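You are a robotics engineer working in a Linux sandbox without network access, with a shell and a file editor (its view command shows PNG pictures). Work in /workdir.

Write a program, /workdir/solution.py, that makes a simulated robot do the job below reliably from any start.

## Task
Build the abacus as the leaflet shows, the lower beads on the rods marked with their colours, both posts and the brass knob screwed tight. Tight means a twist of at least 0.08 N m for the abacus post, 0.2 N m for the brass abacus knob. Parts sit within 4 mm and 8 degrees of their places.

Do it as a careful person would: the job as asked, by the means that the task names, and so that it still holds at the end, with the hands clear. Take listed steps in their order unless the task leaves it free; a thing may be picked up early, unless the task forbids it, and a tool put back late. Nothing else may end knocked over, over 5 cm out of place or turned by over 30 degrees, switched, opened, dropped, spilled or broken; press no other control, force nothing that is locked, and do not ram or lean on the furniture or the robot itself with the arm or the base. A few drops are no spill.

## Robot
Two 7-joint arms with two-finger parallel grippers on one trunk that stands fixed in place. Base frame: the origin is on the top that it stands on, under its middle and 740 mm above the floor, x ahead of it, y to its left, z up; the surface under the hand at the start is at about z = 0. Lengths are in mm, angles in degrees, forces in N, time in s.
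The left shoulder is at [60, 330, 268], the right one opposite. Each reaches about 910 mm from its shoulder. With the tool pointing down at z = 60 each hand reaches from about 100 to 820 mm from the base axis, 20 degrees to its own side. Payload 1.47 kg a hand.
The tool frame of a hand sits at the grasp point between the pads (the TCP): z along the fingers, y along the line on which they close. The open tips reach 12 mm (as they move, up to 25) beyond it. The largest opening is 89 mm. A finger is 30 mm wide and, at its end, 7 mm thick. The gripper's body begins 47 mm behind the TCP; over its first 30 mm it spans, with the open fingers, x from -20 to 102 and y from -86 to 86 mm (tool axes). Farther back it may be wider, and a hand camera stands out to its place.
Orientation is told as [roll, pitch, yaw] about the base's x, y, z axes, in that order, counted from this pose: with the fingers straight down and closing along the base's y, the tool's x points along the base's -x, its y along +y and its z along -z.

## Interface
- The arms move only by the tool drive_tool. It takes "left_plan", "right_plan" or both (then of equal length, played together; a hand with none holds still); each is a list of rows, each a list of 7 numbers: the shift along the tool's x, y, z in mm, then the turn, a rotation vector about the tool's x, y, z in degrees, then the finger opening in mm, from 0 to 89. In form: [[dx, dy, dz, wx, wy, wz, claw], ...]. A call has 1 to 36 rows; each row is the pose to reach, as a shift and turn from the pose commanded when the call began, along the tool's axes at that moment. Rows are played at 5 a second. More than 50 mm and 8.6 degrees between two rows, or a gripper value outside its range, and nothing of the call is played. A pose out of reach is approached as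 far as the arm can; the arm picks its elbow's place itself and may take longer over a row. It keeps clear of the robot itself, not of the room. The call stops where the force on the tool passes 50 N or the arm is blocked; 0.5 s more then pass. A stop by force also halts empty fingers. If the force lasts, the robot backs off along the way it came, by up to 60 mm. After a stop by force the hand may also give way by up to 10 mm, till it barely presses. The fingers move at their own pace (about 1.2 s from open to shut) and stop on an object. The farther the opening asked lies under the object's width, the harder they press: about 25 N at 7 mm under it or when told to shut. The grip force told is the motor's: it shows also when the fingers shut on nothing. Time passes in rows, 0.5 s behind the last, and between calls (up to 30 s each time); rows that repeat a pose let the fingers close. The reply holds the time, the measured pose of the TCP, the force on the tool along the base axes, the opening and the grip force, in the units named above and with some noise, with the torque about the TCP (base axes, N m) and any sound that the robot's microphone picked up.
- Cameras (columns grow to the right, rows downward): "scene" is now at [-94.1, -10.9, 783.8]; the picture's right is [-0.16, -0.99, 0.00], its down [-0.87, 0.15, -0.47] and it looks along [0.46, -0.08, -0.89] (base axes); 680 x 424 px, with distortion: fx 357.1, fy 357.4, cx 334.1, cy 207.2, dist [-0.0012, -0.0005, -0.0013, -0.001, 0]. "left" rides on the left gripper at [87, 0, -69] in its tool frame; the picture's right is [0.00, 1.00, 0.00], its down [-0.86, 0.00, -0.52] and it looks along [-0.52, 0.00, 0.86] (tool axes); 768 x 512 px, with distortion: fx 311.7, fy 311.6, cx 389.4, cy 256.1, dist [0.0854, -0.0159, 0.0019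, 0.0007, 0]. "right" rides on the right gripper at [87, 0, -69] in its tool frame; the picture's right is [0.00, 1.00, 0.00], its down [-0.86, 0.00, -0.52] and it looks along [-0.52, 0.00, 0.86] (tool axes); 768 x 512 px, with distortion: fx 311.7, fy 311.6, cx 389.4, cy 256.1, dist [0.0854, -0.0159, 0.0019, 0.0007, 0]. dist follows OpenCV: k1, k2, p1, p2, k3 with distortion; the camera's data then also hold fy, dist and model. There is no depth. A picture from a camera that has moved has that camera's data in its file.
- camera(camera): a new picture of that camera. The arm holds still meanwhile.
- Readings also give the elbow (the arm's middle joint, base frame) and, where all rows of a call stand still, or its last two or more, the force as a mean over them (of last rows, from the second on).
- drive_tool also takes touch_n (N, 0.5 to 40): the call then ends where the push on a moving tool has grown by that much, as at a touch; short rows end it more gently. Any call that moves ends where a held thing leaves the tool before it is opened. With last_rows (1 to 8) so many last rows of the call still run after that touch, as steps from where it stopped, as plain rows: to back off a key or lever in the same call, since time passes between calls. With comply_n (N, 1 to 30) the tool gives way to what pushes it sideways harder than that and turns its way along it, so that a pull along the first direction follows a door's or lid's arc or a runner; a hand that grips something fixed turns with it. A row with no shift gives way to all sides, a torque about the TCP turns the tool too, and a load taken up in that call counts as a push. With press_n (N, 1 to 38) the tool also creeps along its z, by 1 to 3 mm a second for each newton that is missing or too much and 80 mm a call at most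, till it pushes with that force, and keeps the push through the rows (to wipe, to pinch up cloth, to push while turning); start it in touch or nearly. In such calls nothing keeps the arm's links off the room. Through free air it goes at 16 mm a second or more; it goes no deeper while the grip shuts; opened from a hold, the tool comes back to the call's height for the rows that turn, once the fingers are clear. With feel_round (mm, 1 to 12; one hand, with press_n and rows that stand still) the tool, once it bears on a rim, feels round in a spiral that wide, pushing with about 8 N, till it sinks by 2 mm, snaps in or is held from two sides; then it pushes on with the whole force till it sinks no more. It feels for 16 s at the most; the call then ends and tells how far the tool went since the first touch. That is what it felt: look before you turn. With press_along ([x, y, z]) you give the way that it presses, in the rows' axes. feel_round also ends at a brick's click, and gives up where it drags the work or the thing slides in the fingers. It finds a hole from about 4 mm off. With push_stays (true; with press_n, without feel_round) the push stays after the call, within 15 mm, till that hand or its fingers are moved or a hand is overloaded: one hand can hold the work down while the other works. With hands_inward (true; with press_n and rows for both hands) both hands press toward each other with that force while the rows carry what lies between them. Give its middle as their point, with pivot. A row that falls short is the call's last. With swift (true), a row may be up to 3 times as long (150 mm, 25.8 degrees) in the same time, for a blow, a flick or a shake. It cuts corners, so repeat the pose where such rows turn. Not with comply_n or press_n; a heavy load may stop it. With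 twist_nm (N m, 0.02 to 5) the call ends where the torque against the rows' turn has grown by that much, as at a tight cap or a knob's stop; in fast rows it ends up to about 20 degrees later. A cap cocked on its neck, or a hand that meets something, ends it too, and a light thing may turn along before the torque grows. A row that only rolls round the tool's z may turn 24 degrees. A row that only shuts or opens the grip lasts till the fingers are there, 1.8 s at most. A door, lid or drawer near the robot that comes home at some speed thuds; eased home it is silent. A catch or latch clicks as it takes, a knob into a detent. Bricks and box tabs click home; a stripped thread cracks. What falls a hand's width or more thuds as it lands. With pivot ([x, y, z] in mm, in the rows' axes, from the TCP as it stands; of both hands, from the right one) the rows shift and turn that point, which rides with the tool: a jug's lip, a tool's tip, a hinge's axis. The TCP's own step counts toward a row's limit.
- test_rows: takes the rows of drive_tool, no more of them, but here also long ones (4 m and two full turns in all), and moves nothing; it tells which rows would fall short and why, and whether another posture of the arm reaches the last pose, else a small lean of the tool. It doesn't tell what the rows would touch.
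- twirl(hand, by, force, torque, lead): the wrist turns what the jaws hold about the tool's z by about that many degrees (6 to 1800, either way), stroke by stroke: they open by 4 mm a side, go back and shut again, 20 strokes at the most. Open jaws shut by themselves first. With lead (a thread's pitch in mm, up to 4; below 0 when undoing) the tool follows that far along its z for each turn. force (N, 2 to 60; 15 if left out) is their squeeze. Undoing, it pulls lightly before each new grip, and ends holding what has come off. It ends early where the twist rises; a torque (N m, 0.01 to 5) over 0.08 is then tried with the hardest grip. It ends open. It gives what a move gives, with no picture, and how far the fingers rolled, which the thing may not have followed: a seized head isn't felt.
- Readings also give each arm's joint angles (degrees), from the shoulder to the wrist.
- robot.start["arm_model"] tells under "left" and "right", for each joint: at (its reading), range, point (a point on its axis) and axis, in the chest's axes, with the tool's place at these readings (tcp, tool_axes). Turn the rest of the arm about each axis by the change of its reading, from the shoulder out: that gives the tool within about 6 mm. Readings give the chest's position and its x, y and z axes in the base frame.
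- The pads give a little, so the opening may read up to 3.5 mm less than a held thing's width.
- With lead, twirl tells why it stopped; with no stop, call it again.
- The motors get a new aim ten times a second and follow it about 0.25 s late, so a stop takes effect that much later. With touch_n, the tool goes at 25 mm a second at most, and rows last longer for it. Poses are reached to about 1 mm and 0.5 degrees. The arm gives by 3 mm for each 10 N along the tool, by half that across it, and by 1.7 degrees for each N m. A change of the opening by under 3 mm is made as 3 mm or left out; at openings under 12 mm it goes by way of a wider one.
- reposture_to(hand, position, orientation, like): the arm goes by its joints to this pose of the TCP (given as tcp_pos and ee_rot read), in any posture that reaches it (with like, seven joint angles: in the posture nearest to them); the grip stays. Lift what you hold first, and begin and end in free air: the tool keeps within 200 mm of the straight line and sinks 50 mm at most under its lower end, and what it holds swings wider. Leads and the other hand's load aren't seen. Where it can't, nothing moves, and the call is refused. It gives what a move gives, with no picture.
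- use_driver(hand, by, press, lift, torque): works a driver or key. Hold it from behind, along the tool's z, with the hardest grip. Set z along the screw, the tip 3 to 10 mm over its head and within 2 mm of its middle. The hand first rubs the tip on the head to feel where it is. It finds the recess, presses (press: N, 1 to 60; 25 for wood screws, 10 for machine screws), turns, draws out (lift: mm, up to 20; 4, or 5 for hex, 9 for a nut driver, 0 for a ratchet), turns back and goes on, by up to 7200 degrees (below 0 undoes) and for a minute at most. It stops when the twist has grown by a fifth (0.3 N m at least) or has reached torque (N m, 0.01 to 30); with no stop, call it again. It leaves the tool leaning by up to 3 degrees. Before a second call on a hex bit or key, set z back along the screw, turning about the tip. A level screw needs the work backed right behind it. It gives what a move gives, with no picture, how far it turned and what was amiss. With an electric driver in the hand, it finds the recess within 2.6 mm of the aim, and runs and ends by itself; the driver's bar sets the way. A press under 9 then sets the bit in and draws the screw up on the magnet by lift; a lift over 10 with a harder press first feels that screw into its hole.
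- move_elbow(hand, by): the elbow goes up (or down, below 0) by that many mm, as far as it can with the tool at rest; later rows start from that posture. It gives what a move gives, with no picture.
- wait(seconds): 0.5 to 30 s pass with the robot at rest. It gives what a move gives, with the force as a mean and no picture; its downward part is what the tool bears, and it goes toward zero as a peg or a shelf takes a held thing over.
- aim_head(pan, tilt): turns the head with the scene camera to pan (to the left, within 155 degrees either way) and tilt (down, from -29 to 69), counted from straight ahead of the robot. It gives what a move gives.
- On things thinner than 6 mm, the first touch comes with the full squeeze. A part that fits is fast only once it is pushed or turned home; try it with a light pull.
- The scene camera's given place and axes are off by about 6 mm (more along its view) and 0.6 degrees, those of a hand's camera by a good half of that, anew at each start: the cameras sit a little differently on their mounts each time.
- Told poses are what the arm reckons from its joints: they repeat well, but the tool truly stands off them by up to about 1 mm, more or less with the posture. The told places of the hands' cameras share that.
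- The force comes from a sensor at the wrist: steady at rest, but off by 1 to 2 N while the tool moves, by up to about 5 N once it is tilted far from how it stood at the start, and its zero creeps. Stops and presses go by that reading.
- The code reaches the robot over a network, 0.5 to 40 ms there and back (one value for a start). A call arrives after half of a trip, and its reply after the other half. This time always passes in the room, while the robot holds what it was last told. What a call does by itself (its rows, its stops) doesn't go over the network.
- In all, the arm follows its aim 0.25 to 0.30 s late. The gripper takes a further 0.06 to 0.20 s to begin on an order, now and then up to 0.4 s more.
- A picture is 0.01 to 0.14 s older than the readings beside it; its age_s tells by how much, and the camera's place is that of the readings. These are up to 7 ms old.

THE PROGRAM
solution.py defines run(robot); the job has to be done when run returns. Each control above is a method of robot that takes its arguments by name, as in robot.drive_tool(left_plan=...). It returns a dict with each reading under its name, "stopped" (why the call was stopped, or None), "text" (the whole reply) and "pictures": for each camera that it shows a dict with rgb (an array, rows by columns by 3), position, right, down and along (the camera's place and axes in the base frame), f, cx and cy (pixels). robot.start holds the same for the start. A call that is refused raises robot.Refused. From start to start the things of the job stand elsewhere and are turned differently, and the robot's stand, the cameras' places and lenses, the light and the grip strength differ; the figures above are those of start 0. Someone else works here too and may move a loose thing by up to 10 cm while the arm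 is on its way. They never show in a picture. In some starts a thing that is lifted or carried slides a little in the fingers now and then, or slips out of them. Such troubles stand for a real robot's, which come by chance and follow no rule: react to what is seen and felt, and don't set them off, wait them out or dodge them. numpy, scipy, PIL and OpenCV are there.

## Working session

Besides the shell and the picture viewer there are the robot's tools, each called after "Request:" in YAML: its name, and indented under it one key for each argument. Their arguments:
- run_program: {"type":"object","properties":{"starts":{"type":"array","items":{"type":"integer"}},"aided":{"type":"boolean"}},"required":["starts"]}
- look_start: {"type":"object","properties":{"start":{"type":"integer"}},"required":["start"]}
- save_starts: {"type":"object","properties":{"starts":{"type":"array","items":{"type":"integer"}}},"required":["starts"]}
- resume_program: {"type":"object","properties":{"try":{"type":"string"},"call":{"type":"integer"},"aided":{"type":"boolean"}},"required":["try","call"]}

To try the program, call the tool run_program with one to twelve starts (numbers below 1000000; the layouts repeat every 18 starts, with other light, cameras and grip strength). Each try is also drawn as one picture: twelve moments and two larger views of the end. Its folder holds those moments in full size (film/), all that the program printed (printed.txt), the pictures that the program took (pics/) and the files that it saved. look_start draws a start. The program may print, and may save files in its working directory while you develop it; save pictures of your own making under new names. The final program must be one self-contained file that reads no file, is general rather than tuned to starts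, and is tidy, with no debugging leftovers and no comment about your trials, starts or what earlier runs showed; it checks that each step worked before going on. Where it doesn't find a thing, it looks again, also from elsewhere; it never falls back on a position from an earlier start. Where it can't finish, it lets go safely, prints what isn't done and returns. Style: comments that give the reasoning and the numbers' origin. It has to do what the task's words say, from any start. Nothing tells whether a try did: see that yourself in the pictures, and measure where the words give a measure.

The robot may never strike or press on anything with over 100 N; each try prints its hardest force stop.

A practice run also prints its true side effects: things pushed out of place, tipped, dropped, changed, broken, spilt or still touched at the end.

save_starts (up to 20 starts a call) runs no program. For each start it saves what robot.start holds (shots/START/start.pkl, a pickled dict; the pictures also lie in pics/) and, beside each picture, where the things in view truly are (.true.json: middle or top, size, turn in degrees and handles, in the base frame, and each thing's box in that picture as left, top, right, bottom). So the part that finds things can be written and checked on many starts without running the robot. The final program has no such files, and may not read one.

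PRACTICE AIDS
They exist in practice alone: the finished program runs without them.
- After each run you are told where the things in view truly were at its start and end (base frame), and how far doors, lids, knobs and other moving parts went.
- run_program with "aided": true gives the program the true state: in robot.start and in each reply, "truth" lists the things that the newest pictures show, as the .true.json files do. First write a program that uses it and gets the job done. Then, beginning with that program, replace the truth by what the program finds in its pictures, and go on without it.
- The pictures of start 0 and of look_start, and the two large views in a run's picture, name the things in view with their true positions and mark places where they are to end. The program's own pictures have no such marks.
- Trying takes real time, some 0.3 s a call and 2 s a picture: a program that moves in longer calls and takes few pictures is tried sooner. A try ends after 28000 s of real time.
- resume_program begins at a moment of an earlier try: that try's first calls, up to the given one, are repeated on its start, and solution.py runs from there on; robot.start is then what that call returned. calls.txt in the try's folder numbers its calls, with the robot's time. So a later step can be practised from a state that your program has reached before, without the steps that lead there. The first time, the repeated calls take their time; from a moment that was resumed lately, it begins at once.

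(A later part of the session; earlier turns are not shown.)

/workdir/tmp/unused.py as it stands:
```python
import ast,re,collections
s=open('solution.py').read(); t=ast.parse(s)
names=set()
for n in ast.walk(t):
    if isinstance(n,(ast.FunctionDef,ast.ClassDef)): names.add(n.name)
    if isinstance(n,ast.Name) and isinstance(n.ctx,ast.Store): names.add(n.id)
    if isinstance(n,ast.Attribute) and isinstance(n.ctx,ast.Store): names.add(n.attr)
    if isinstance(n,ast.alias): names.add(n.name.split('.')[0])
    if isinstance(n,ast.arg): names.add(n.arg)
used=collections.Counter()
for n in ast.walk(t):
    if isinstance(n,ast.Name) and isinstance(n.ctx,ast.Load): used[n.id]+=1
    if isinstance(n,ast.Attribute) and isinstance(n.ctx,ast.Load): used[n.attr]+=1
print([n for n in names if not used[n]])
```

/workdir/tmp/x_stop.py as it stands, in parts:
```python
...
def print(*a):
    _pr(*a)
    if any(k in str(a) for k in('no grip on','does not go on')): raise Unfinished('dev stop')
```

```bash
cd /workdir; wc -l solution.py; awk 'length>120' solution.py | wc -l; python3 tmp/unused.py 2>&1 | tail -20; ls runs | tail -20; python3 -c "import ast;ast.parse(open('solution.py').read());print('ok')"; diff solution.py tmp/final_038.py
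```

```text
1905 solution.py
0
['numpy', '__call__', 'run', '_', '__matmul__', '__init__']
036_start22
036_start27
036_start30
036_start31
037_start22
037_start27
037_start30
037_start31
038_start112
038_start113
038_start114
038_start115
038_start116
038_start117
038_start118
038_start119
038_start120
038_start121
038_start122
038_start123
ok
719d718
<         self.colours = None     # what the labels before the rods show
820,841d818
<     def reconcile(self, views):
<         """Measures the base from views all round it; returns their camera's correction, or None if they disagree."""
<         seen = [(view, self.fit_base(view, self.base, 9)[0]) for view in views if self.find_base(view)]
<         if not seen:
<             return None
<         # Each view alone is off to its own side, further than an outline's fit reaches; their mean is not.
<         base = Pose(np.mean([pose.p for _, pose in seen], 0), self.base.R)
<         mount = Pose(np.mean([(base.p - pose.p) @ view.pose.R for view, pose in seen], 0))
<         told = [view.pose for view in views]
<         for view in views:
<             view.pose = view.pose @ mount
<         for pieces, reach in ((PLATE_PIECES, 10), (PLATE_PIECES + ROD_PIECES, 5), (PLATE_PIECES + ROD_PIECES, 3)):
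<             base, support, step = fit(pieces, base, views, [5, 5, 0, 0, 0, 3], reach, [4, 4, 8, .5, .5, .3])
<             for view in views:
<                 view.pose, view.error = view.pose.nudged(step), .5
<         alone = [fit(pieces, base, [view], ON_TABLE, 3) for view in views]
<         if support < .5 or not all(base.near(pose, 1, 1) and share > .3 for pose, share, _ in alone):
<             return None
<         self.base = base
<         self.colours = self.label_colours(views)
<         return told[0].step_to(views[0].pose)
< 
1411,1412c1388,1397
<         step = self.bench.reconcile(views)
<         if step is None:
---
>         if not any(map(self.bench.find_base, views)):
>             raise Setback('the base is not under the hand')
>         base, mount = self.bench.base, hand.mount
>         for pieces, reach in ((PLATE_PIECES, 10), (PLATE_PIECES + ROD_PIECES, 5), (PLATE_PIECES + ROD_PIECES, 3)):
>             base, support, step = fit(pieces, base, views, [5, 5, 0, 0, 0, 3], reach, [4, 4, 8, .5, .5, .3])
>             mount = mount.nudged(step)
>             for view in views:
>                 view.pose, view.error = view.pose.nudged(step), .5
>         alone = [fit(pieces, base, [view], ON_TABLE, 3) for view in views]
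>         if support < .5 or not all(base.near(pose, 1, 1) and share > .3 for pose, share, _ in alone):
1414c1399
<         hand.mount, hand.error = hand.mount.nudged(step), .5
---
>         self.bench.base, hand.mount, hand.error = base, mount, .5
1424,1427c1409,1410
<             for attempt in range(3):
<                 if attempt:
<                     views = list(self.head_views())
<                 if (attempt or not close) and not any(map(self.bench.find_base, views)):
---
>             for _ in range(3):
>                 if not any(map(self.bench.find_base, views if not close else close[-1:])):
1429c1412
<                 with contextlib.suppress(Setback):
---
>                 try:
1431a1415,1416
>                 except Setback:
>                     views, close = list(self.head_views()), []
1436c1421
<         for colour, x in zip(self.bench.colours, RODS):
---
>         for colour, x in zip(self.bench.label_colours(close), RODS):
```

Request:
run_program:
  starts: [124,125,126,127,128,129,130,131,132,133,134,135]

```text
start 124: the program ran to its end; ended at 1155 s after 636 calls; force stops 0; side effects: none; picture: runs/039_start124/film.png
truly, at the start (base frame, mm): toy abacus base middle [416.0, -31.0, 103.0], turned 92.0 degrees; green abacus bead middle [317.0, 8.0, 10.0], turned -175.0 degrees; green abacus bead middle [528.0, 301.0, 10.0], turned 111.0 degrees; green abacus bead middle [312.0, 61.0, 10.0], turned 179.0 degrees; green abacus bead middle [226.0, 318.0, 10.0], turned -150.0 degrees; yellow abacus bead middle [566.0, -318.0, 10.0], turned -88.0 degrees; yellow abacus bead middle [309.0, -58.0, 10.0], turned 157.0 degrees; yellow abacus bead middle [542.0, -155.0, 10.0], turned 23.0 degrees; yellow abacus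 bead middle [371.0, 213.0, 10.0], turned -55.0 degrees; blue abacus bead middle [237.0, 193.0, 10.0], turned -34.0 degrees; blue abacus bead middle [527.0, 51.0, 10.0], turned -169.0 degrees; blue abacus bead middle [453.0, 169.0, 10.0], turned 28.0 degrees; blue abacus bead middle [257.0, 5.0, 10.0], turned -11.0 degrees; red abacus bead middle [239.0, -282.0, 10.0], turned 65.0 degrees; red abacus bead middle [155.0, 52.0, 10.0], turned -149.0 degrees; red abacus bead middle [353.0, 404.0, 10.0], turned 26.0 degrees
truly, at the end (base frame, mm): toy abacus base middle [416.0, -31.0, 103.0], turned 92.0 degrees; green abacus bead middle [417.0, -74.0, 82.0], turned -107.0 degrees; green abacus bead middle [417.0, -74.0, 62.0], turned 114.0 degrees; green abacus bead middle [417.0, -74.0, 42.0], turned -179.0 degrees; green abacus bead middle [417.0, -74.0, 102.0], turned 98.0 degrees; yellow abacus bead middle [416.0, -31.0, 102.0], turned -13.0 degrees; yellow abacus bead middle [416.0, -31.0, 62.0], turned 155.0 degrees; yellow abacus bead middle [416.0, -31.0, 42.0], turned 81.0 degrees; yellow abacus bead middle [416.0, -31.0, 82.0], turned -36.0 degrees; blue abacus bead middle [416.0, 14.0, 82.0], turned -153.0 degrees; blue abacus bead middle [416.0, 13.0, 62.0], turned -146.0 degrees; blue abacus bead middle [416.0, 14.0, 42.0], turned 67.0 degrees; blue abacus bead middle [415.0, 14.0, 102.0], turned 21.0 degrees; red abacus bead middle [415.0, 14.0, 152.0], turned 55.0 degrees; red abacus bead middle [418.0, -75.0, 152.0], turned -130.0 degrees; red abacus bead middle [416.0, -30.0, 152.0], turned 20.0 degrees
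The abacus is built.

start 125: the program ran to its end; ended at 1457 s after 761 calls; force stops 0; side effects: none; picture: runs/039_start125/film.png
truly, at the start (base frame, mm): toy abacus base middle [423.0, 152.0, 103.0], turned -83.0 degrees; green abacus bead middle [265.0, 400.0, 10.0], turned 65.0 degrees; green abacus bead middle [180.0, 42.0, 10.0], turned 126.0 degrees; green abacus bead middle [537.0, -48.0, 10.0], turned -9.0 degrees; green abacus bead middle [311.0, 252.0, 10.0], turned -90.0 degrees; yellow abacus bead middle [315.0, -42.0, 10.0], turned -156.0 degrees; yellow abacus bead middle [110.0, -99.0, 10.0], turned -40.0 degrees; yellow abacus bead middle [303.0, 109.0, 10.0], turned -54.0 degrees; yellow abacus bead middle [345.0, 317.0, 10.0], turned 16.0 degrees; blue abacus bead middle [226.0, 118.0, 10.0], turned 162.0 degrees; blue abacus bead middle [543.0, 125.0, 10.0], turned 88.0 degrees; blue abacus bead middle [147.0, 238.0, 10.0], turned -112.0 degrees; red abacus bead middle [87.0, 14.0, 10.0], turned -14.0 degrees; red abacus bead middle [428.0, 573.0, 10.0], turned -157.0 degrees; white abacus beam middle [461.0, 404.0, 6.0], turned 44.0 degrees; black abacus rail middle [299.0, -306.0, 7.0], turned 38.0 degrees
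truly, at the end (base frame, mm): toy abacus base middle [423.0, 151.0, 103.0], turned -83.0 degrees; green abacus bead middle [418.0, 195.0, 102.0], turned 125.0 degrees; green abacus bead middle [418.0, 195.0, 62.0], turned 97.0 degrees; green abacus bead middle [417.0, 196.0, 82.0], turned -4.0 degrees; green abacus bead middle [418.0, 195.0, 42.0], turned -104.0 degrees; yellow abacus bead middle [422.0, 151.0, 62.0], turned -64.0 degrees; yellow abacus bead middle [422.0, 152.0, 82.0], turned 34.0 degrees; yellow abacus bead middle [423.0, 151.0, 102.0], turned 27.0 degrees; yellow abacus bead middle [422.0, 152.0, 42.0], turned 78.0 degrees; blue abacus bead middle [427.0, 108.0, 42.0], turned -178.0 degrees; blue abacus bead middle [428.0, 108.0, 82.0], turned 158.0 degrees; blue abacus bead middle [427.0, 108.0, 102.0], turned -32.0 degrees; blue abacus bead middle [428.0, 108.0, 62.0], turned 64.0 degrees; red abacus bead middle [423.0, 151.0, 152.0], turned -40.0 degrees; red abacus bead middle [418.0, 195.0, 152.0], turned -164.0 degrees; red abacus bead middle [428.0, 108.0, 152.0], turned 145.0 degrees
Trying again: the fingers missed the yellow part
Trying again: stopped in row 3 (right hand): the held thing left the tool; the commanded pose is now the measured one
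The abacus is built.

start 126: the program ran to its end; ended at 1268 s after 691 calls; force stops 0; side effects: none; picture: runs/039_start126/film.png
truly, at the start (base frame, mm): toy abacus base middle [380.0, -98.0, 103.0], turned -90.0 degrees; green abacus bead middle [197.0, -161.0, 10.0], turned -179.0 degrees; green abacus bead middle [356.0, 79.0, 10.0], turned -21.0 degrees; green abacus bead middle [239.0, -105.0, 10.0], turned -108.0 degrees; green abacus bead middle [295.0, 263.0, 10.0], turned 117.0 degrees; yellow abacus bead middle [76.0, -198.0, 10.0], turned -72.0 degrees; yellow abacus bead middle [294.0, -21.0, 10.0], turned 100.0 degrees; yellow abacus bead middle [524.0, -153.0, 10.0], turned -136.0 degrees; yellow abacus bead middle [76.0, 222.0, 10.0], turned 172.0 degrees; blue abacus bead middle [104.0, 84.0, 10.0], turned -24.0 degrees; blue abacus bead middle [448.0, -451.0, 10.0], turned 137.0 degrees; blue abacus bead middle [213.0, 18.0, 10.0], turned -172.0 degrees; blue abacus bead middle [379.0, 256.0, 10.0], turned -140.0 degrees; red abacus bead middle [196.0, -386.0, 10.0], turned 123.0 degrees; red abacus bead middle [142.0, 184.0, 10.0], turned -100.0 degrees; red abacus bead middle [501.0, 28.0, 10.0], turned 97.0 degrees
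truly, at the end (base frame, mm): toy abacus base middle [380.0, -98.0, 103.0], turned -90.0 degrees; green abacus bead middle [380.0, -54.0, 102.0], turned 164.0 degrees; green abacus bead middle [380.0, -54.0, 42.0], turned -93.0 degrees; green abacus bead middle [380.0, -54.0, 62.0], turned -124.0 degrees; green abacus bead middle [380.0, -54.0, 82.0], turned 58.0 degrees; yellow abacus bead middle [380.0, -98.0, 82.0], turned -23.0 degrees; yellow abacus bead middle [380.0, -99.0, 42.0], turned 131.0 degrees; yellow abacus bead middle [380.0, -98.0, 62.0], turned -131.0 degrees; yellow abacus bead middle [381.0, -98.0, 102.0], turned -148.0 degrees; blue abacus bead middle [380.0, -142.0, 102.0], turned -58.0 degrees; blue abacus bead middle [380.0, -142.0, 82.0], turned -81.0 degrees; blue abacus bead middle [380.0, -142.0, 42.0], turned -129.0 degrees; blue abacus bead middle [380.0, -142.0, 62.0], turned -109.0 degrees; red abacus bead middle [381.0, -142.0, 152.0], turned 156.0 degrees; red abacus bead middle [381.0, -98.0, 152.0], turned -39.0 degrees; red abacus bead middle [380.0, -54.0, 152.0], turned 127.0 degrees
The abacus is built.

start 127: the program ran to its end; ended at 1204 s after 659 calls; force stops 0; side effects: none; picture: runs/039_start127/film.png
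truly, at the start (base frame, mm): toy abacus base middle [470.0, -23.0, 103.0], turned -126.0 degrees; green abacus bead middle [414.0, 376.0, 10.0], turned 80.0 degrees; green abacus bead middle [197.0, 304.0, 10.0], turned -71.0 degrees; green abacus bead middle [506.0, -197.0, 10.0], turned 125.0 degrees; green abacus bead middle [299.0, -19.0, 10.0], turned -76.0 degrees; yellow abacus bead middle [264.0, -252.0, 10.0], turned 58.0 degrees; yellow abacus bead middle [189.0, -322.0, 10.0], turned -83.0 degrees; yellow abacus bead middle [170.0, 0.0, 10.0], turned -175.0 degrees; yellow abacus bead middle [273.0, 375.0, 10.0], turned 38.0 degrees; blue abacus bead middle [206.0, 142.0, 10.0], turned -86.0 degrees; blue abacus bead middle [412.0, -226.0, 10.0], turned 98.0 degrees; blue abacus bead middle [480.0, 183.0, 10.0], turned -131.0 degrees; blue abacus bead middle [326.0, 154.0, 10.0], turned -69.0 degrees; red abacus bead middle [287.0, -369.0, 10.0], turned 18.0 degrees; red abacus bead middle [389.0, 313.0, 10.0], turned 79.0 degrees; red abacus bead middle [240.0, 241.0, 10.0], turned 63.0 degrees
truly, at the end (base frame, mm): toy abacus base middle [469.0, -23.0, 103.0], turned -126.0 degrees; green abacus bead middle [495.0, 12.0, 82.0], turned 87.0 degrees; green abacus bead middle [496.0, 12.0, 102.0], turned -97.0 degrees; green abacus bead middle [495.0, 12.0, 42.0], turned 93.0 degrees; green abacus bead middle [495.0, 12.0, 62.0], turned -145.0 degrees; yellow abacus bead middle [469.0, -22.0, 62.0], turned 173.0 degrees; yellow abacus bead middle [469.0, -23.0, 102.0], turned 9.0 degrees; yellow abacus bead middle [469.0, -22.0, 42.0], turned 91.0 degrees; yellow abacus bead middle [469.0, -23.0, 82.0], turned 65.0 degrees; blue abacus bead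 middle [444.0, -58.0, 82.0], turned -64.0 degrees; blue abacus bead middle [443.0, -59.0, 42.0], turned 89.0 degrees; blue abacus bead middle [443.0, -59.0, 62.0], turned -92.0 degrees; blue abacus bead middle [443.0, -58.0, 102.0], turned -9.0 degrees; red abacus bead middle [443.0, -59.0, 152.0], turned 90.0 degrees; red abacus bead middle [496.0, 12.0, 152.0], turned 102.0 degrees; red abacus bead middle [469.0, -24.0, 152.0], turned 124.0 degrees
Trying again: the fingers missed the green part
The abacus is built.

start 128: the program ran to its end; ended at 1291 s after 719 calls; force stops 0; side effects: none; picture: runs/039_start128/film.png
truly, at the start (base frame, mm): toy abacus base middle [413.0, -141.0, 103.0], turned 97.0 degrees; green abacus bead middle [-32.0, 118.0, 10.0], turned 83.0 degrees; green abacus bead middle [178.0, 119.0, 10.0], turned -96.0 degrees; green abacus bead middle [302.0, -429.0, 10.0], turned 109.0 degrees; green abacus bead middle [291.0, 65.0, 10.0], turned -143.0 degrees; yellow abacus bead middle [260.0, -172.0, 10.0], turned -118.0 degrees; yellow abacus bead middle [296.0, -53.0, 10.0], turned -43.0 degrees; yellow abacus bead middle [173.0, -17.0, 10.0], turned -44.0 degrees; blue abacus bead middle [331.0, 133.0, 10.0], turned 73.0 degrees; blue abacus bead middle [281.0, -266.0, 10.0], turned -9.0 degrees; blue abacus bead middle [104.0, 230.0, 10.0], turned 96.0 degrees; blue abacus bead middle [278.0, 314.0, 10.0], turned 70.0 degrees; red abacus bead middle [220.0, -439.0, 10.0], turned -114.0 degrees; red abacus bead middle [62.0, -64.0, 10.0], turned 170.0 degrees; red abacus bead middle [402.0, 98.0, 10.0], turned -93.0 degrees; white abacus beam middle [483.0, 197.0, 6.0], turned -167.0 degrees
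truly, at the end (base frame, mm): toy abacus base middle [413.0, -141.0, 103.0], turned 96.0 degrees; green abacus bead middle [418.0, -184.0, 102.0], turned 176.0 degrees; green abacus bead middle [418.0, -184.0, 82.0], turned 163.0 degrees; green abacus bead middle [419.0, -184.0, 42.0], turned 113.0 degrees; green abacus bead middle [418.0, -185.0, 62.0], turned 149.0 degrees; yellow abacus bead middle [413.0, -141.0, 102.0], turned -145.0 degrees; yellow abacus bead middle [413.0, -141.0, 42.0], turned -45.0 degrees; yellow abacus bead middle [413.0, -140.0, 62.0], turned 2.0 degrees; yellow abacus bead middle [413.0, -141.0, 82.0], turned -47.0 degrees; blue abacus bead middle [408.0, -97.0, 42.0], turned 101.0 degrees; blue abacus bead middle [408.0, -98.0, 62.0], turned 83.0 degrees; blue abacus bead middle [408.0, -97.0, 102.0], turned 84.0 degrees; blue abacus bead middle [408.0, -97.0, 82.0], turned 58.0 degrees; red abacus bead middle [414.0, -141.0, 152.0], turned -88.0 degrees; red abacus bead middle [408.0, -97.0, 152.0], turned 43.0 degrees; red abacus bead middle [419.0, -185.0, 152.0], turned -157.0 degrees
The abacus is built.

start 129: the program ran to its end; ended at 1162 s after 638 calls; force stops 0; side effects: none; picture: runs/039_start129/film.png
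truly, at the start (base frame, mm): toy abacus base middle [398.0, -176.0, 103.0], turned 6.0 degrees; green abacus bead middle [396.0, 116.0, 10.0], turned -138.0 degrees; green abacus bead middle [159.0, -151.0, 10.0], turned 68.0 degrees; green abacus bead middle [346.0, -42.0, 10.0], turned -144.0 degrees; yellow abacus bead middle [371.0, -323.0, 10.0], turned -36.0 degrees; yellow abacus bead middle [292.0, -304.0, 10.0], turned 25.0 degrees; yellow abacus bead middle [234.0, -241.0, 10.0], turned 155.0 degrees; yellow abacus bead middle [194.0, -6.0, 10.0], turned 64.0 degrees; blue abacus bead middle [484.0, -23.0, 10.0], turned 124.0 degrees; blue abacus bead middle [223.0, -319.0, 10.0], turned 127.0 degrees; blue abacus bead middle [232.0, -169.0, 10.0], turned 60.0 degrees; blue abacus bead middle [353.0, 17.0, 10.0], turned 175.0 degrees; red abacus bead middle [334.0, -423.0, 10.0], turned -160.0 degrees; red abacus bead middle [121.0, 44.0, 10.0], turned -162.0 degrees; red abacus bead middle [320.0, 220.0, 10.0], turned -168.0 degrees; white abacus beam middle [493.0, 142.0, 6.0], turned 83.0 degrees
truly, at the end (base frame, mm): toy abacus base middle [398.0, -176.0, 103.0], turned 6.0 degrees; green abacus bead middle [355.0, -181.0, 42.0], turned 175.0 degrees; green abacus bead middle [354.0, -181.0, 82.0], turned 57.0 degrees; green abacus bead middle [355.0, -181.0, 102.0], turned -129.0 degrees; green abacus bead middle [355.0, -180.0, 62.0], turned 83.0 degrees; yellow abacus bead middle [399.0, -176.0, 82.0], turned 17.0 degrees; yellow abacus bead middle [399.0, -175.0, 62.0], turned 50.0 degrees; yellow abacus bead middle [399.0, -175.0, 102.0], turned 157.0 degrees; yellow abacus bead middle [399.0, -175.0, 42.0], turned 40.0 degrees;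 blue abacus bead middle [442.0, -172.0, 42.0], turned 44.0 degrees; blue abacus bead middle [442.0, -171.0, 102.0], turned 97.0 degrees; blue abacus bead middle [442.0, -171.0, 62.0], turned 90.0 degrees; blue abacus bead middle [442.0, -172.0, 82.0], turned -119.0 degrees; red abacus bead middle [399.0, -175.0, 152.0], turned -138.0 degrees; red abacus bead middle [443.0, -171.0, 152.0], turned 43.0 degrees; red abacus bead middle [355.0, -180.0, 152.0], turned -135.0 degrees
The abacus is built.

start 130: the program ran to its end; ended at 1274 s after 707 calls; force stops 0; side effects: none; picture: runs/039_start130/film.png
truly, at the start (base frame, mm): toy abacus base middle [328.0, -121.0, 103.0], turned -164.0 degrees; green abacus bead middle [353.0, 81.0, 10.0], turned -5.0 degrees; green abacus bead middle [436.0, 63.0, 10.0], turned -40.0 degrees; green abacus bead middle [155.0, -323.0, 10.0], turned 129.0 degrees; green abacus bead middle [56.0, 78.0, 10.0], turned 5.0 degrees; yellow abacus bead middle [157.0, -218.0, 10.0], turned 73.0 degrees; yellow abacus bead middle [507.0, -160.0, 10.0], turned 86.0 degrees; yellow abacus bead middle [628.0, -344.0, 10.0], turned -18.0 degrees; yellow abacus bead middle [191.0, 191.0, 10.0], turned -169.0 degrees; blue abacus bead middle [409.0, -4.0, 10.0], turned -2.0 degrees; blue abacus bead middle [185.0, 50.0, 10.0], turned 28.0 degrees; blue abacus bead middle [495.0, -53.0, 10.0], turned -36.0 degrees; red abacus bead middle [242.0, -249.0, 10.0], turned 4.0 degrees; red abacus bead middle [526.0, 33.0, 10.0], turned 78.0 degrees; red abacus bead middle [373.0, 326.0, 10.0], turned 68.0 degrees; white abacus beam middle [473.0, 208.0, 6.0], turned 16.0 degrees
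truly, at the end (base frame, mm): toy abacus base middle [328.0, -121.0, 103.0], turned -164.0 degrees; green abacus bead middle [371.0, -109.0, 62.0], turned -21.0 degrees; green abacus bead middle [371.0, -108.0, 102.0], turned 81.0 degrees; green abacus bead middle [371.0, -108.0, 82.0], turned -26.0 degrees; yellow abacus bead middle [328.0, -121.0, 102.0], turned 164.0 degrees; yellow abacus bead middle [328.0, -121.0, 42.0], turned 84.0 degrees; yellow abacus bead middle [328.0, -121.0, 62.0], turned 79.0 degrees; yellow abacus bead middle [329.0, -120.0, 82.0], turned -122.0 degrees; blue abacus bead middle [287.0, -134.0, 62.0], turned 95.0 degrees; blue abacus bead middle [286.0, -133.0, 102.0], turned 125.0 degrees; blue abacus bead middle [286.0, -134.0, 82.0], turned 66.0 degrees; blue abacus bead middle [286.0, -134.0, 42.0], turned -6.0 degrees; red abacus bead middle [329.0, -122.0, 152.0], turned 0.0 degrees; red abacus bead middle [371.0, -110.0, 152.0], turned 3.0 degrees; red abacus bead middle [286.0, -134.0, 152.0], turned -63.0 degrees; white abacus beam middle [329.0, -122.0, 136.0], turned 16.0 degrees
The abacus is built.

start 131: the program ran to its end; ended at 1444 s after 786 calls; force stops 0; side effects: none; picture: runs/039_start131/film.png
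truly, at the start (base frame, mm): toy abacus base middle [297.0, -86.0, 103.0], turned -91.0 degrees; green abacus bead middle [180.0, -2.0, 10.0], turned 47.0 degrees; green abacus bead middle [118.0, -121.0, 10.0], turned 133.0 degrees; green abacus bead middle [203.0, -337.0, 10.0], turned -102.0 degrees; green abacus bead middle [435.0, -13.0, 10.0], turned 56.0 degrees; yellow abacus bead middle [163.0, -200.0, 10.0], turned 12.0 degrees; yellow abacus bead middle [386.0, -418.0, 10.0], turned 78.0 degrees; yellow abacus bead middle [347.0, 140.0, 10.0], turned -41.0 degrees; blue abacus bead middle [357.0, 78.0, 10.0], turned -77.0 degrees; blue abacus bead middle [135.0, -267.0, 10.0], turned 145.0 degrees; blue abacus bead middle [156.0, 195.0, 10.0], turned 118.0 degrees; blue abacus bead middle [87.0, 45.0, 10.0], turned -179.0 degrees; red abacus bead middle [477.0, -383.0, 10.0], turned 89.0 degrees; red abacus bead middle [257.0, 102.0, 10.0], turned 85.0 degrees; red abacus bead middle [251.0, 157.0, 10.0], turned -10.0 degrees; white abacus beam middle [426.0, -182.0, 6.0], turned 86.0 degrees
truly, at the end (base frame, mm): toy abacus base middle [296.0, -86.0, 103.0], turned -91.0 degrees; green abacus bead middle [297.0, -43.0, 62.0], turned 26.0 degrees; green abacus bead middle [297.0, -43.0, 82.0], turned -178.0 degrees; green abacus bead middle [297.0, -43.0, 102.0], turned 7.0 degrees; green abacus bead middle [297.0, -42.0, 42.0], turned 68.0 degrees; yellow abacus bead middle [296.0, -86.0, 82.0], turned 148.0 degrees; yellow abacus bead middle [296.0, -87.0, 102.0], turned 64.0 degrees; yellow abacus bead middle [295.0, -86.0, 62.0], turned 108.0 degrees; yellow abacus bead middle [296.0, -86.0, 42.0], turned -71.0 degrees; blue abacus bead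 middle [296.0, -130.0, 42.0], turned -86.0 degrees; blue abacus bead middle [295.0, -130.0, 102.0], turned 98.0 degrees; blue abacus bead middle [295.0, -131.0, 62.0], turned 72.0 degrees; blue abacus bead middle [296.0, -130.0, 82.0], turned 72.0 degrees; red abacus bead middle [295.0, -131.0, 152.0], turned -163.0 degrees; red abacus bead middle [297.0, -42.0, 152.0], turned 97.0 degrees; red abacus bead middle [296.0, -86.0, 152.0], turned -55.0 degrees
Trying again: stopped in row 6 (right hand): the held thing left the tool; the commanded pose is now the measured one
The abacus is built.

start 132: the program ran to its end; ended at 1277 s after 678 calls; force stops 0; side effects: none; picture: runs/039_start132/film.png
truly, at the start (base frame, mm): toy abacus base middle [344.0, -197.0, 103.0], turned -88.0 degrees; green abacus bead middle [218.0, 40.0, 10.0], turned 148.0 degrees; green abacus bead middle [469.0, -95.0, 10.0], turned -148.0 degrees; green abacus bead middle [482.0, -351.0, 10.0], turned -16.0 degrees; green abacus bead middle [94.0, -2.0, 10.0], turned -37.0 degrees; yellow abacus bead middle [207.0, -341.0, 10.0], turned -118.0 degrees; yellow abacus bead middle [571.0, -523.0, 10.0], turned 50.0 degrees; yellow abacus bead middle [184.0, -100.0, 10.0], turned 120.0 degrees; yellow abacus bead middle [169.0, 115.0, 10.0], turned 62.0 degrees; blue abacus bead middle [236.0, -175.0, 10.0], turned -163.0 degrees; blue abacus bead middle [112.0, -188.0, 10.0], turned 129.0 degrees; blue abacus bead middle [286.0, -22.0, 10.0], turned 23.0 degrees; blue abacus bead middle [372.0, -5.0, 10.0], turned 85.0 degrees; red abacus bead middle [205.0, -577.0, 10.0], turned 61.0 degrees; red abacus bead middle [294.0, 253.0, 10.0], turned -36.0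 degrees; red abacus bead middle [305.0, 190.0, 10.0], turned 175.0 degrees
truly, at the end (base frame, mm): toy abacus base middle [344.0, -197.0, 103.0], turned -88.0 degrees; green abacus bead middle [342.0, -152.0, 62.0], turned 160.0 degrees; green abacus bead middle [342.0, -152.0, 42.0], turned -128.0 degrees; green abacus bead middle [342.0, -153.0, 82.0], turned -8.0 degrees; green abacus bead middle [342.0, -152.0, 102.0], turned -21.0 degrees; yellow abacus bead middle [344.0, -196.0, 102.0], turned -124.0 degrees; yellow abacus bead middle [344.0, -196.0, 82.0], turned 87.0 degrees; yellow abacus bead middle [344.0, -196.0, 42.0], turned 94.0 degrees; yellow abacus bead middle [344.0, -197.0, 62.0], turned 86.0 degrees; blue abacus bead middle [346.0, -241.0, 42.0], turned -134.0 degrees; blue abacus bead middle [346.0, -241.0, 102.0], turned 102.0 degrees; blue abacus bead middle [345.0, -241.0, 82.0], turned 17.0 degrees; blue abacus bead middle [346.0, -241.0, 62.0], turned 49.0 degrees; red abacus bead middle [346.0, -241.0, 152.0], turned -176.0 degrees; red abacus bead middle [343.0, -197.0, 152.0], turned -81.0 degrees; red abacus bead middle [342.0, -153.0, 152.0], turned -155.0 degrees
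Trying again: the fingers missed the yellow part
The abacus is built.

start 133: the program ran to its end; ended at 1369 s after 737 calls; force stops 0; side effects: none; picture: runs/039_start133/film.png
truly, at the start (base frame, mm): toy abacus base middle [407.0, -99.0, 103.0], turned -89.0 degrees; green abacus bead middle [231.0, 121.0, 10.0], turned -27.0 degrees; green abacus bead middle [550.0, 220.0, 10.0], turned 109.0 degrees; green abacus bead middle [78.0, -142.0, 10.0], turned -130.0 degrees; green abacus bead middle [75.0, 118.0, 10.0], turned 19.0 degrees; yellow abacus bead middle [312.0, -267.0, 10.0], turned 87.0 degrees; yellow abacus bead middle [387.0, 71.0, 10.0], turned -24.0 degrees; yellow abacus bead middle [227.0, -9.0, 10.0], turned 100.0 degrees; yellow abacus bead middle [367.0, 160.0, 10.0], turned 45.0 degrees; blue abacus bead middle [555.0, 18.0, 10.0], turned -76.0 degrees; blue abacus bead middle [638.0, -309.0, 10.0], turned 47.0 degrees; blue abacus bead middle [224.0, 336.0, 10.0], turned -107.0 degrees; blue abacus bead middle [286.0, -140.0, 10.0], turned -162.0 degrees; red abacus bead middle [543.0, -100.0, 10.0], turned 66.0 degrees; red abacus bead middle [166.0, 213.0, 10.0], turned -161.0 degrees; red abacus bead middle [250.0, 195.0, 10.0], turned 118.0 degrees
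truly, at the end (base frame, mm): toy abacus base middle [407.0, -99.0, 103.0], turned -89.0 degrees; green abacus bead middle [406.0, -55.0, 42.0], turned -89.0 degrees; green abacus bead middle [406.0, -55.0, 62.0], turned 163.0 degrees; green abacus bead middle [406.0, -55.0, 102.0], turned -104.0 degrees; green abacus bead middle [407.0, -56.0, 82.0], turned -33.0 degrees; yellow abacus bead middle [407.0, -99.0, 102.0], turned 108.0 degrees; yellow abacus bead middle [407.0, -100.0, 82.0], turned -15.0 degrees; yellow abacus bead middle [407.0, -99.0, 42.0], turned 112.0 degrees; yellow abacus bead middle [407.0, -99.0, 62.0], turned 13.0 degrees; blue abacus bead middle [408.0, -144.0, 82.0], turned 0.0 degrees; blue abacus bead middle [408.0, -143.0, 62.0], turned 17.0 degrees; blue abacus bead middle [408.0, -143.0, 102.0], turned -142.0 degrees; blue abacus bead middle [408.0, -143.0, 42.0], turned -162.0 degrees; red abacus bead middle [407.0, -100.0, 152.0], turned 19.0 degrees; red abacus bead middle [408.0, -143.0, 152.0], turned 90.0 degrees; red abacus bead middle [406.0, -56.0, 152.0], turned 128.0 degrees
Trying again: stopped in row 5 (right hand): the held thing left the tool; the commanded pose is now the measured one
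Trying again: stopped in row 5 (left hand): the held thing left the tool; the commanded pose is now the measured one
Trying again: stopped in row 5 (right hand): the held thing left the tool; the commanded pose is now the measured one
The abacus is built.

start 134: the program ran to its end; ended at 1328 s after 781 calls; force stops 0; side effects: none; picture: runs/039_start134/film.png
truly, at the start (base frame, mm): toy abacus base middle [436.0, -206.0, 103.0], turned -94.0 degrees; green abacus bead middle [547.0, -232.0, 10.0], turned 116.0 degrees; green abacus bead middle [295.0, -306.0, 10.0], turned 138.0 degrees; green abacus bead middle [357.0, -53.0, 10.0], turned 96.0 degrees; yellow abacus bead middle [523.0, -586.0, 10.0], turned -21.0 degrees; yellow abacus bead middle [254.0, -374.0, 10.0], turned 34.0 degrees; yellow abacus bead middle [178.0, -392.0, 10.0], turned 135.0 degrees; yellow abacus bead middle [118.0, 58.0, 10.0], turned -67.0 degrees; blue abacus bead middle [273.0, -50.0, 10.0], turned -98.0 degrees; blue abacus bead middle [233.0, -255.0, 10.0], turned 175.0 degrees; blue abacus bead middle [319.0, 16.0, 10.0], turned 171.0 degrees; blue abacus bead middle [246.0, -110.0, 10.0], turned -6.0 degrees; red abacus bead middle [338.0, -175.0, 10.0], turned 30.0 degrees; red abacus bead middle [528.0, -47.0, 10.0], turned -5.0 degrees; red abacus bead middle [537.0, -158.0, 10.0], turned 153.0 degrees; white abacus beam middle [469.0, 67.0, 6.0], turned -92.0 degrees
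truly, at the end (base frame, mm): toy abacus base middle [435.0, -206.0, 103.0], turned -94.0 degrees; green abacus bead middle [438.0, -162.0, 82.0], turned 141.0 degrees; green abacus bead middle [438.0, -162.0, 62.0], turned 144.0 degrees; green abacus bead middle [438.0, -162.0, 102.0], turned 176.0 degrees; green abacus bead middle [438.0, -161.0, 42.0], turned 91.0 degrees; yellow abacus bead middle [435.0, -205.0, 42.0], turned -61.0 degrees; yellow abacus bead middle [435.0, -205.0, 82.0], turned 83.0 degrees; yellow abacus bead middle [435.0, -206.0, 102.0], turned -171.0 degrees; yellow abacus bead middle [435.0, -205.0, 62.0], turned -23.0 degrees; blue abacus bead middle [432.0, -250.0, 62.0], turned 172.0 degrees; blue abacus bead middle [432.0, -250.0, 102.0], turned 69.0 degrees; blue abacus bead middle [433.0, -249.0, 82.0], turned 70.0 degrees; blue abacus bead middle [432.0, -250.0, 42.0], turned 3.0 degrees; red abacus bead middle [438.0, -162.0, 152.0], turned -14.0 degrees; red abacus bead middle [435.0, -206.0, 152.0], turned -93.0 degrees; red abacus bead middle [432.0, -250.0, 152.0], turned 123.0 degrees
Trying again: the post part does not go on
The abacus is built.

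start 135: the program ran to its end; ended at 1302 s after 728 calls; force stops 0; side effects: none; picture: runs/039_start135/film.png
truly, at the start (base frame, mm): toy abacus base middle [457.0, 389.0, 103.0], turned 180.0 degrees; green abacus bead middle [544.0, 211.0, 10.0], turned -62.0 degrees; green abacus bead middle [230.0, 217.0, 10.0], turned -163.0 degrees; green abacus bead middle [327.0, 174.0, 10.0], turned 90.0 degrees; green abacus bead middle [308.0, 512.0, 10.0], turned 116.0 degrees; yellow abacus bead middle [393.0, -232.0, 10.0], turned 169.0 degrees; yellow abacus bead middle [96.0, -57.0, 10.0], turned 31.0 degrees; yellow abacus bead middle [289.0, 70.0, 10.0], turned -68.0 degrees; yellow abacus bead middle [215.0, 294.0, 10.0], turned -127.0 degrees; blue abacus bead middle [525.0, 53.0, 10.0], turned -1.0 degrees; blue abacus bead middle [474.0, 248.0, 10.0], turned 86.0 degrees; blue abacus bead middle [396.0, 201.0, 10.0], turned -9.0 degrees; red abacus bead middle [148.0, 48.0, 10.0], turned -23.0 degrees; red abacus bead middle [418.0, 588.0, 10.0], turned 157.0 degrees; white abacus beam middle [522.0, 613.0, 6.0], turned 115.0 degrees; black abacus rail middle [341.0, -103.0, 7.0], turned -14.0 degrees
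truly, at the end (base frame, mm): toy abacus base middle [457.0, 389.0, 103.0], turned 180.0 degrees; green abacus bead middle [501.0, 389.0, 82.0], turned -65.0 degrees; green abacus bead middle [501.0, 389.0, 102.0], turned -83.0 degrees; green abacus bead middle [501.0, 389.0, 62.0], turned 99.0 degrees; green abacus bead middle [501.0, 389.0, 42.0], turned 83.0 degrees; yellow abacus bead middle [458.0, 389.0, 62.0], turned -116.0 degrees; yellow abacus bead middle [457.0, 389.0, 102.0], turned 90.0 degrees; yellow abacus bead middle [457.0, 389.0, 42.0], turned -50.0 degrees; yellow abacus bead middle [457.0, 390.0, 82.0], turned -60.0 degrees; blue abacus bead middle [413.0, 390.0, 102.0], turned 158.0 degrees; blue abacus bead middle [413.0, 390.0, 82.0], turned 69.0 degrees; blue abacus bead middle [413.0, 390.0, 42.0], turned 119.0 degrees; blue abacus bead middle [412.0, 390.0, 62.0], turned 32.0 degrees; red abacus bead middle [413.0, 390.0, 152.0], turned 63.0 degrees; red abacus bead middle [501.0, 389.0, 152.0], turned 88.0 degrees; red abacus bead middle [457.0, 389.0, 152.0], turned 90.0 degrees
The abacus is built.
```

```bash
cd /workdir; cat tmp/ends.py; python3 tmp/ends.py 039; ls runs/039_start124; ls runs/039_start124/film; tail -5 runs/039_start134/calls.txt
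```

```text
# last scene frame of each try of a run, cut round the abacus:  ends.py NNN
import sys,re
RUN=sys.argv[1]; sys.argv=sys.argv[:1]
exec(open('tmp/fin.py').read())
ims=[]
for d in sorted(glob.glob(f'runs/{RUN}_start*'),key=lambda x:int(x.split('start')[1])):
    im=cv2.imread(sorted(glob.glob(d+'/film/*.png'))[-1]); h,w=im.shape[:2]
    f=im.astype(int); blue=(f[...,0]>f[...,2]+25)&(f[...,0]>70); green=(f[...,1]>f[...,2]+20)&(f[...,1]>60); red=(f[...,2]>2.4*f[...,1])&(f[...,2]>120)
    s=sum(cv2.GaussianBlur(m.astype(np.float32),(0,0),16)**.5*k for m,k in((blue,1),(green,1),(red,1.5))); y,x=np.unravel_index(s.argmax(),s.shape)
    r=int(w*.085); x=np.clip(x,r,w-r); y=np.clip(y-5,r,h-r)
    c=cv2.resize(im[y-r:y+r,x-r:x+r],(384,384),interpolation=cv2.INTER_CUBIC); c=(255*(c/255)**.75).astype(np.uint8)
    cv2.putText(c,d.split('start')[1],(4,22),0,.8,(255,255,255),2); ims.append(c)
sheet(ims,'tmp/o.png',4,(384,384)); print(im.shape)
(400, 640, 3)
calls.txt
film
film.png
pics
printed.txt
solution.py
00_0s.png
01_37s.png
02_91s.png
03_119s.png
04_200s.png
05_284s.png
06_400s.png
07_549s.png
08_756s.png
09_885s.png
10_1040s.png
11_1155s.png
777 1322.2 s drive_tool
778 1323.0 s drive_tool
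779 1324.2 s drive_tool
780 1326.7 s reposture_to
781 1328.3 s reposture_to
```

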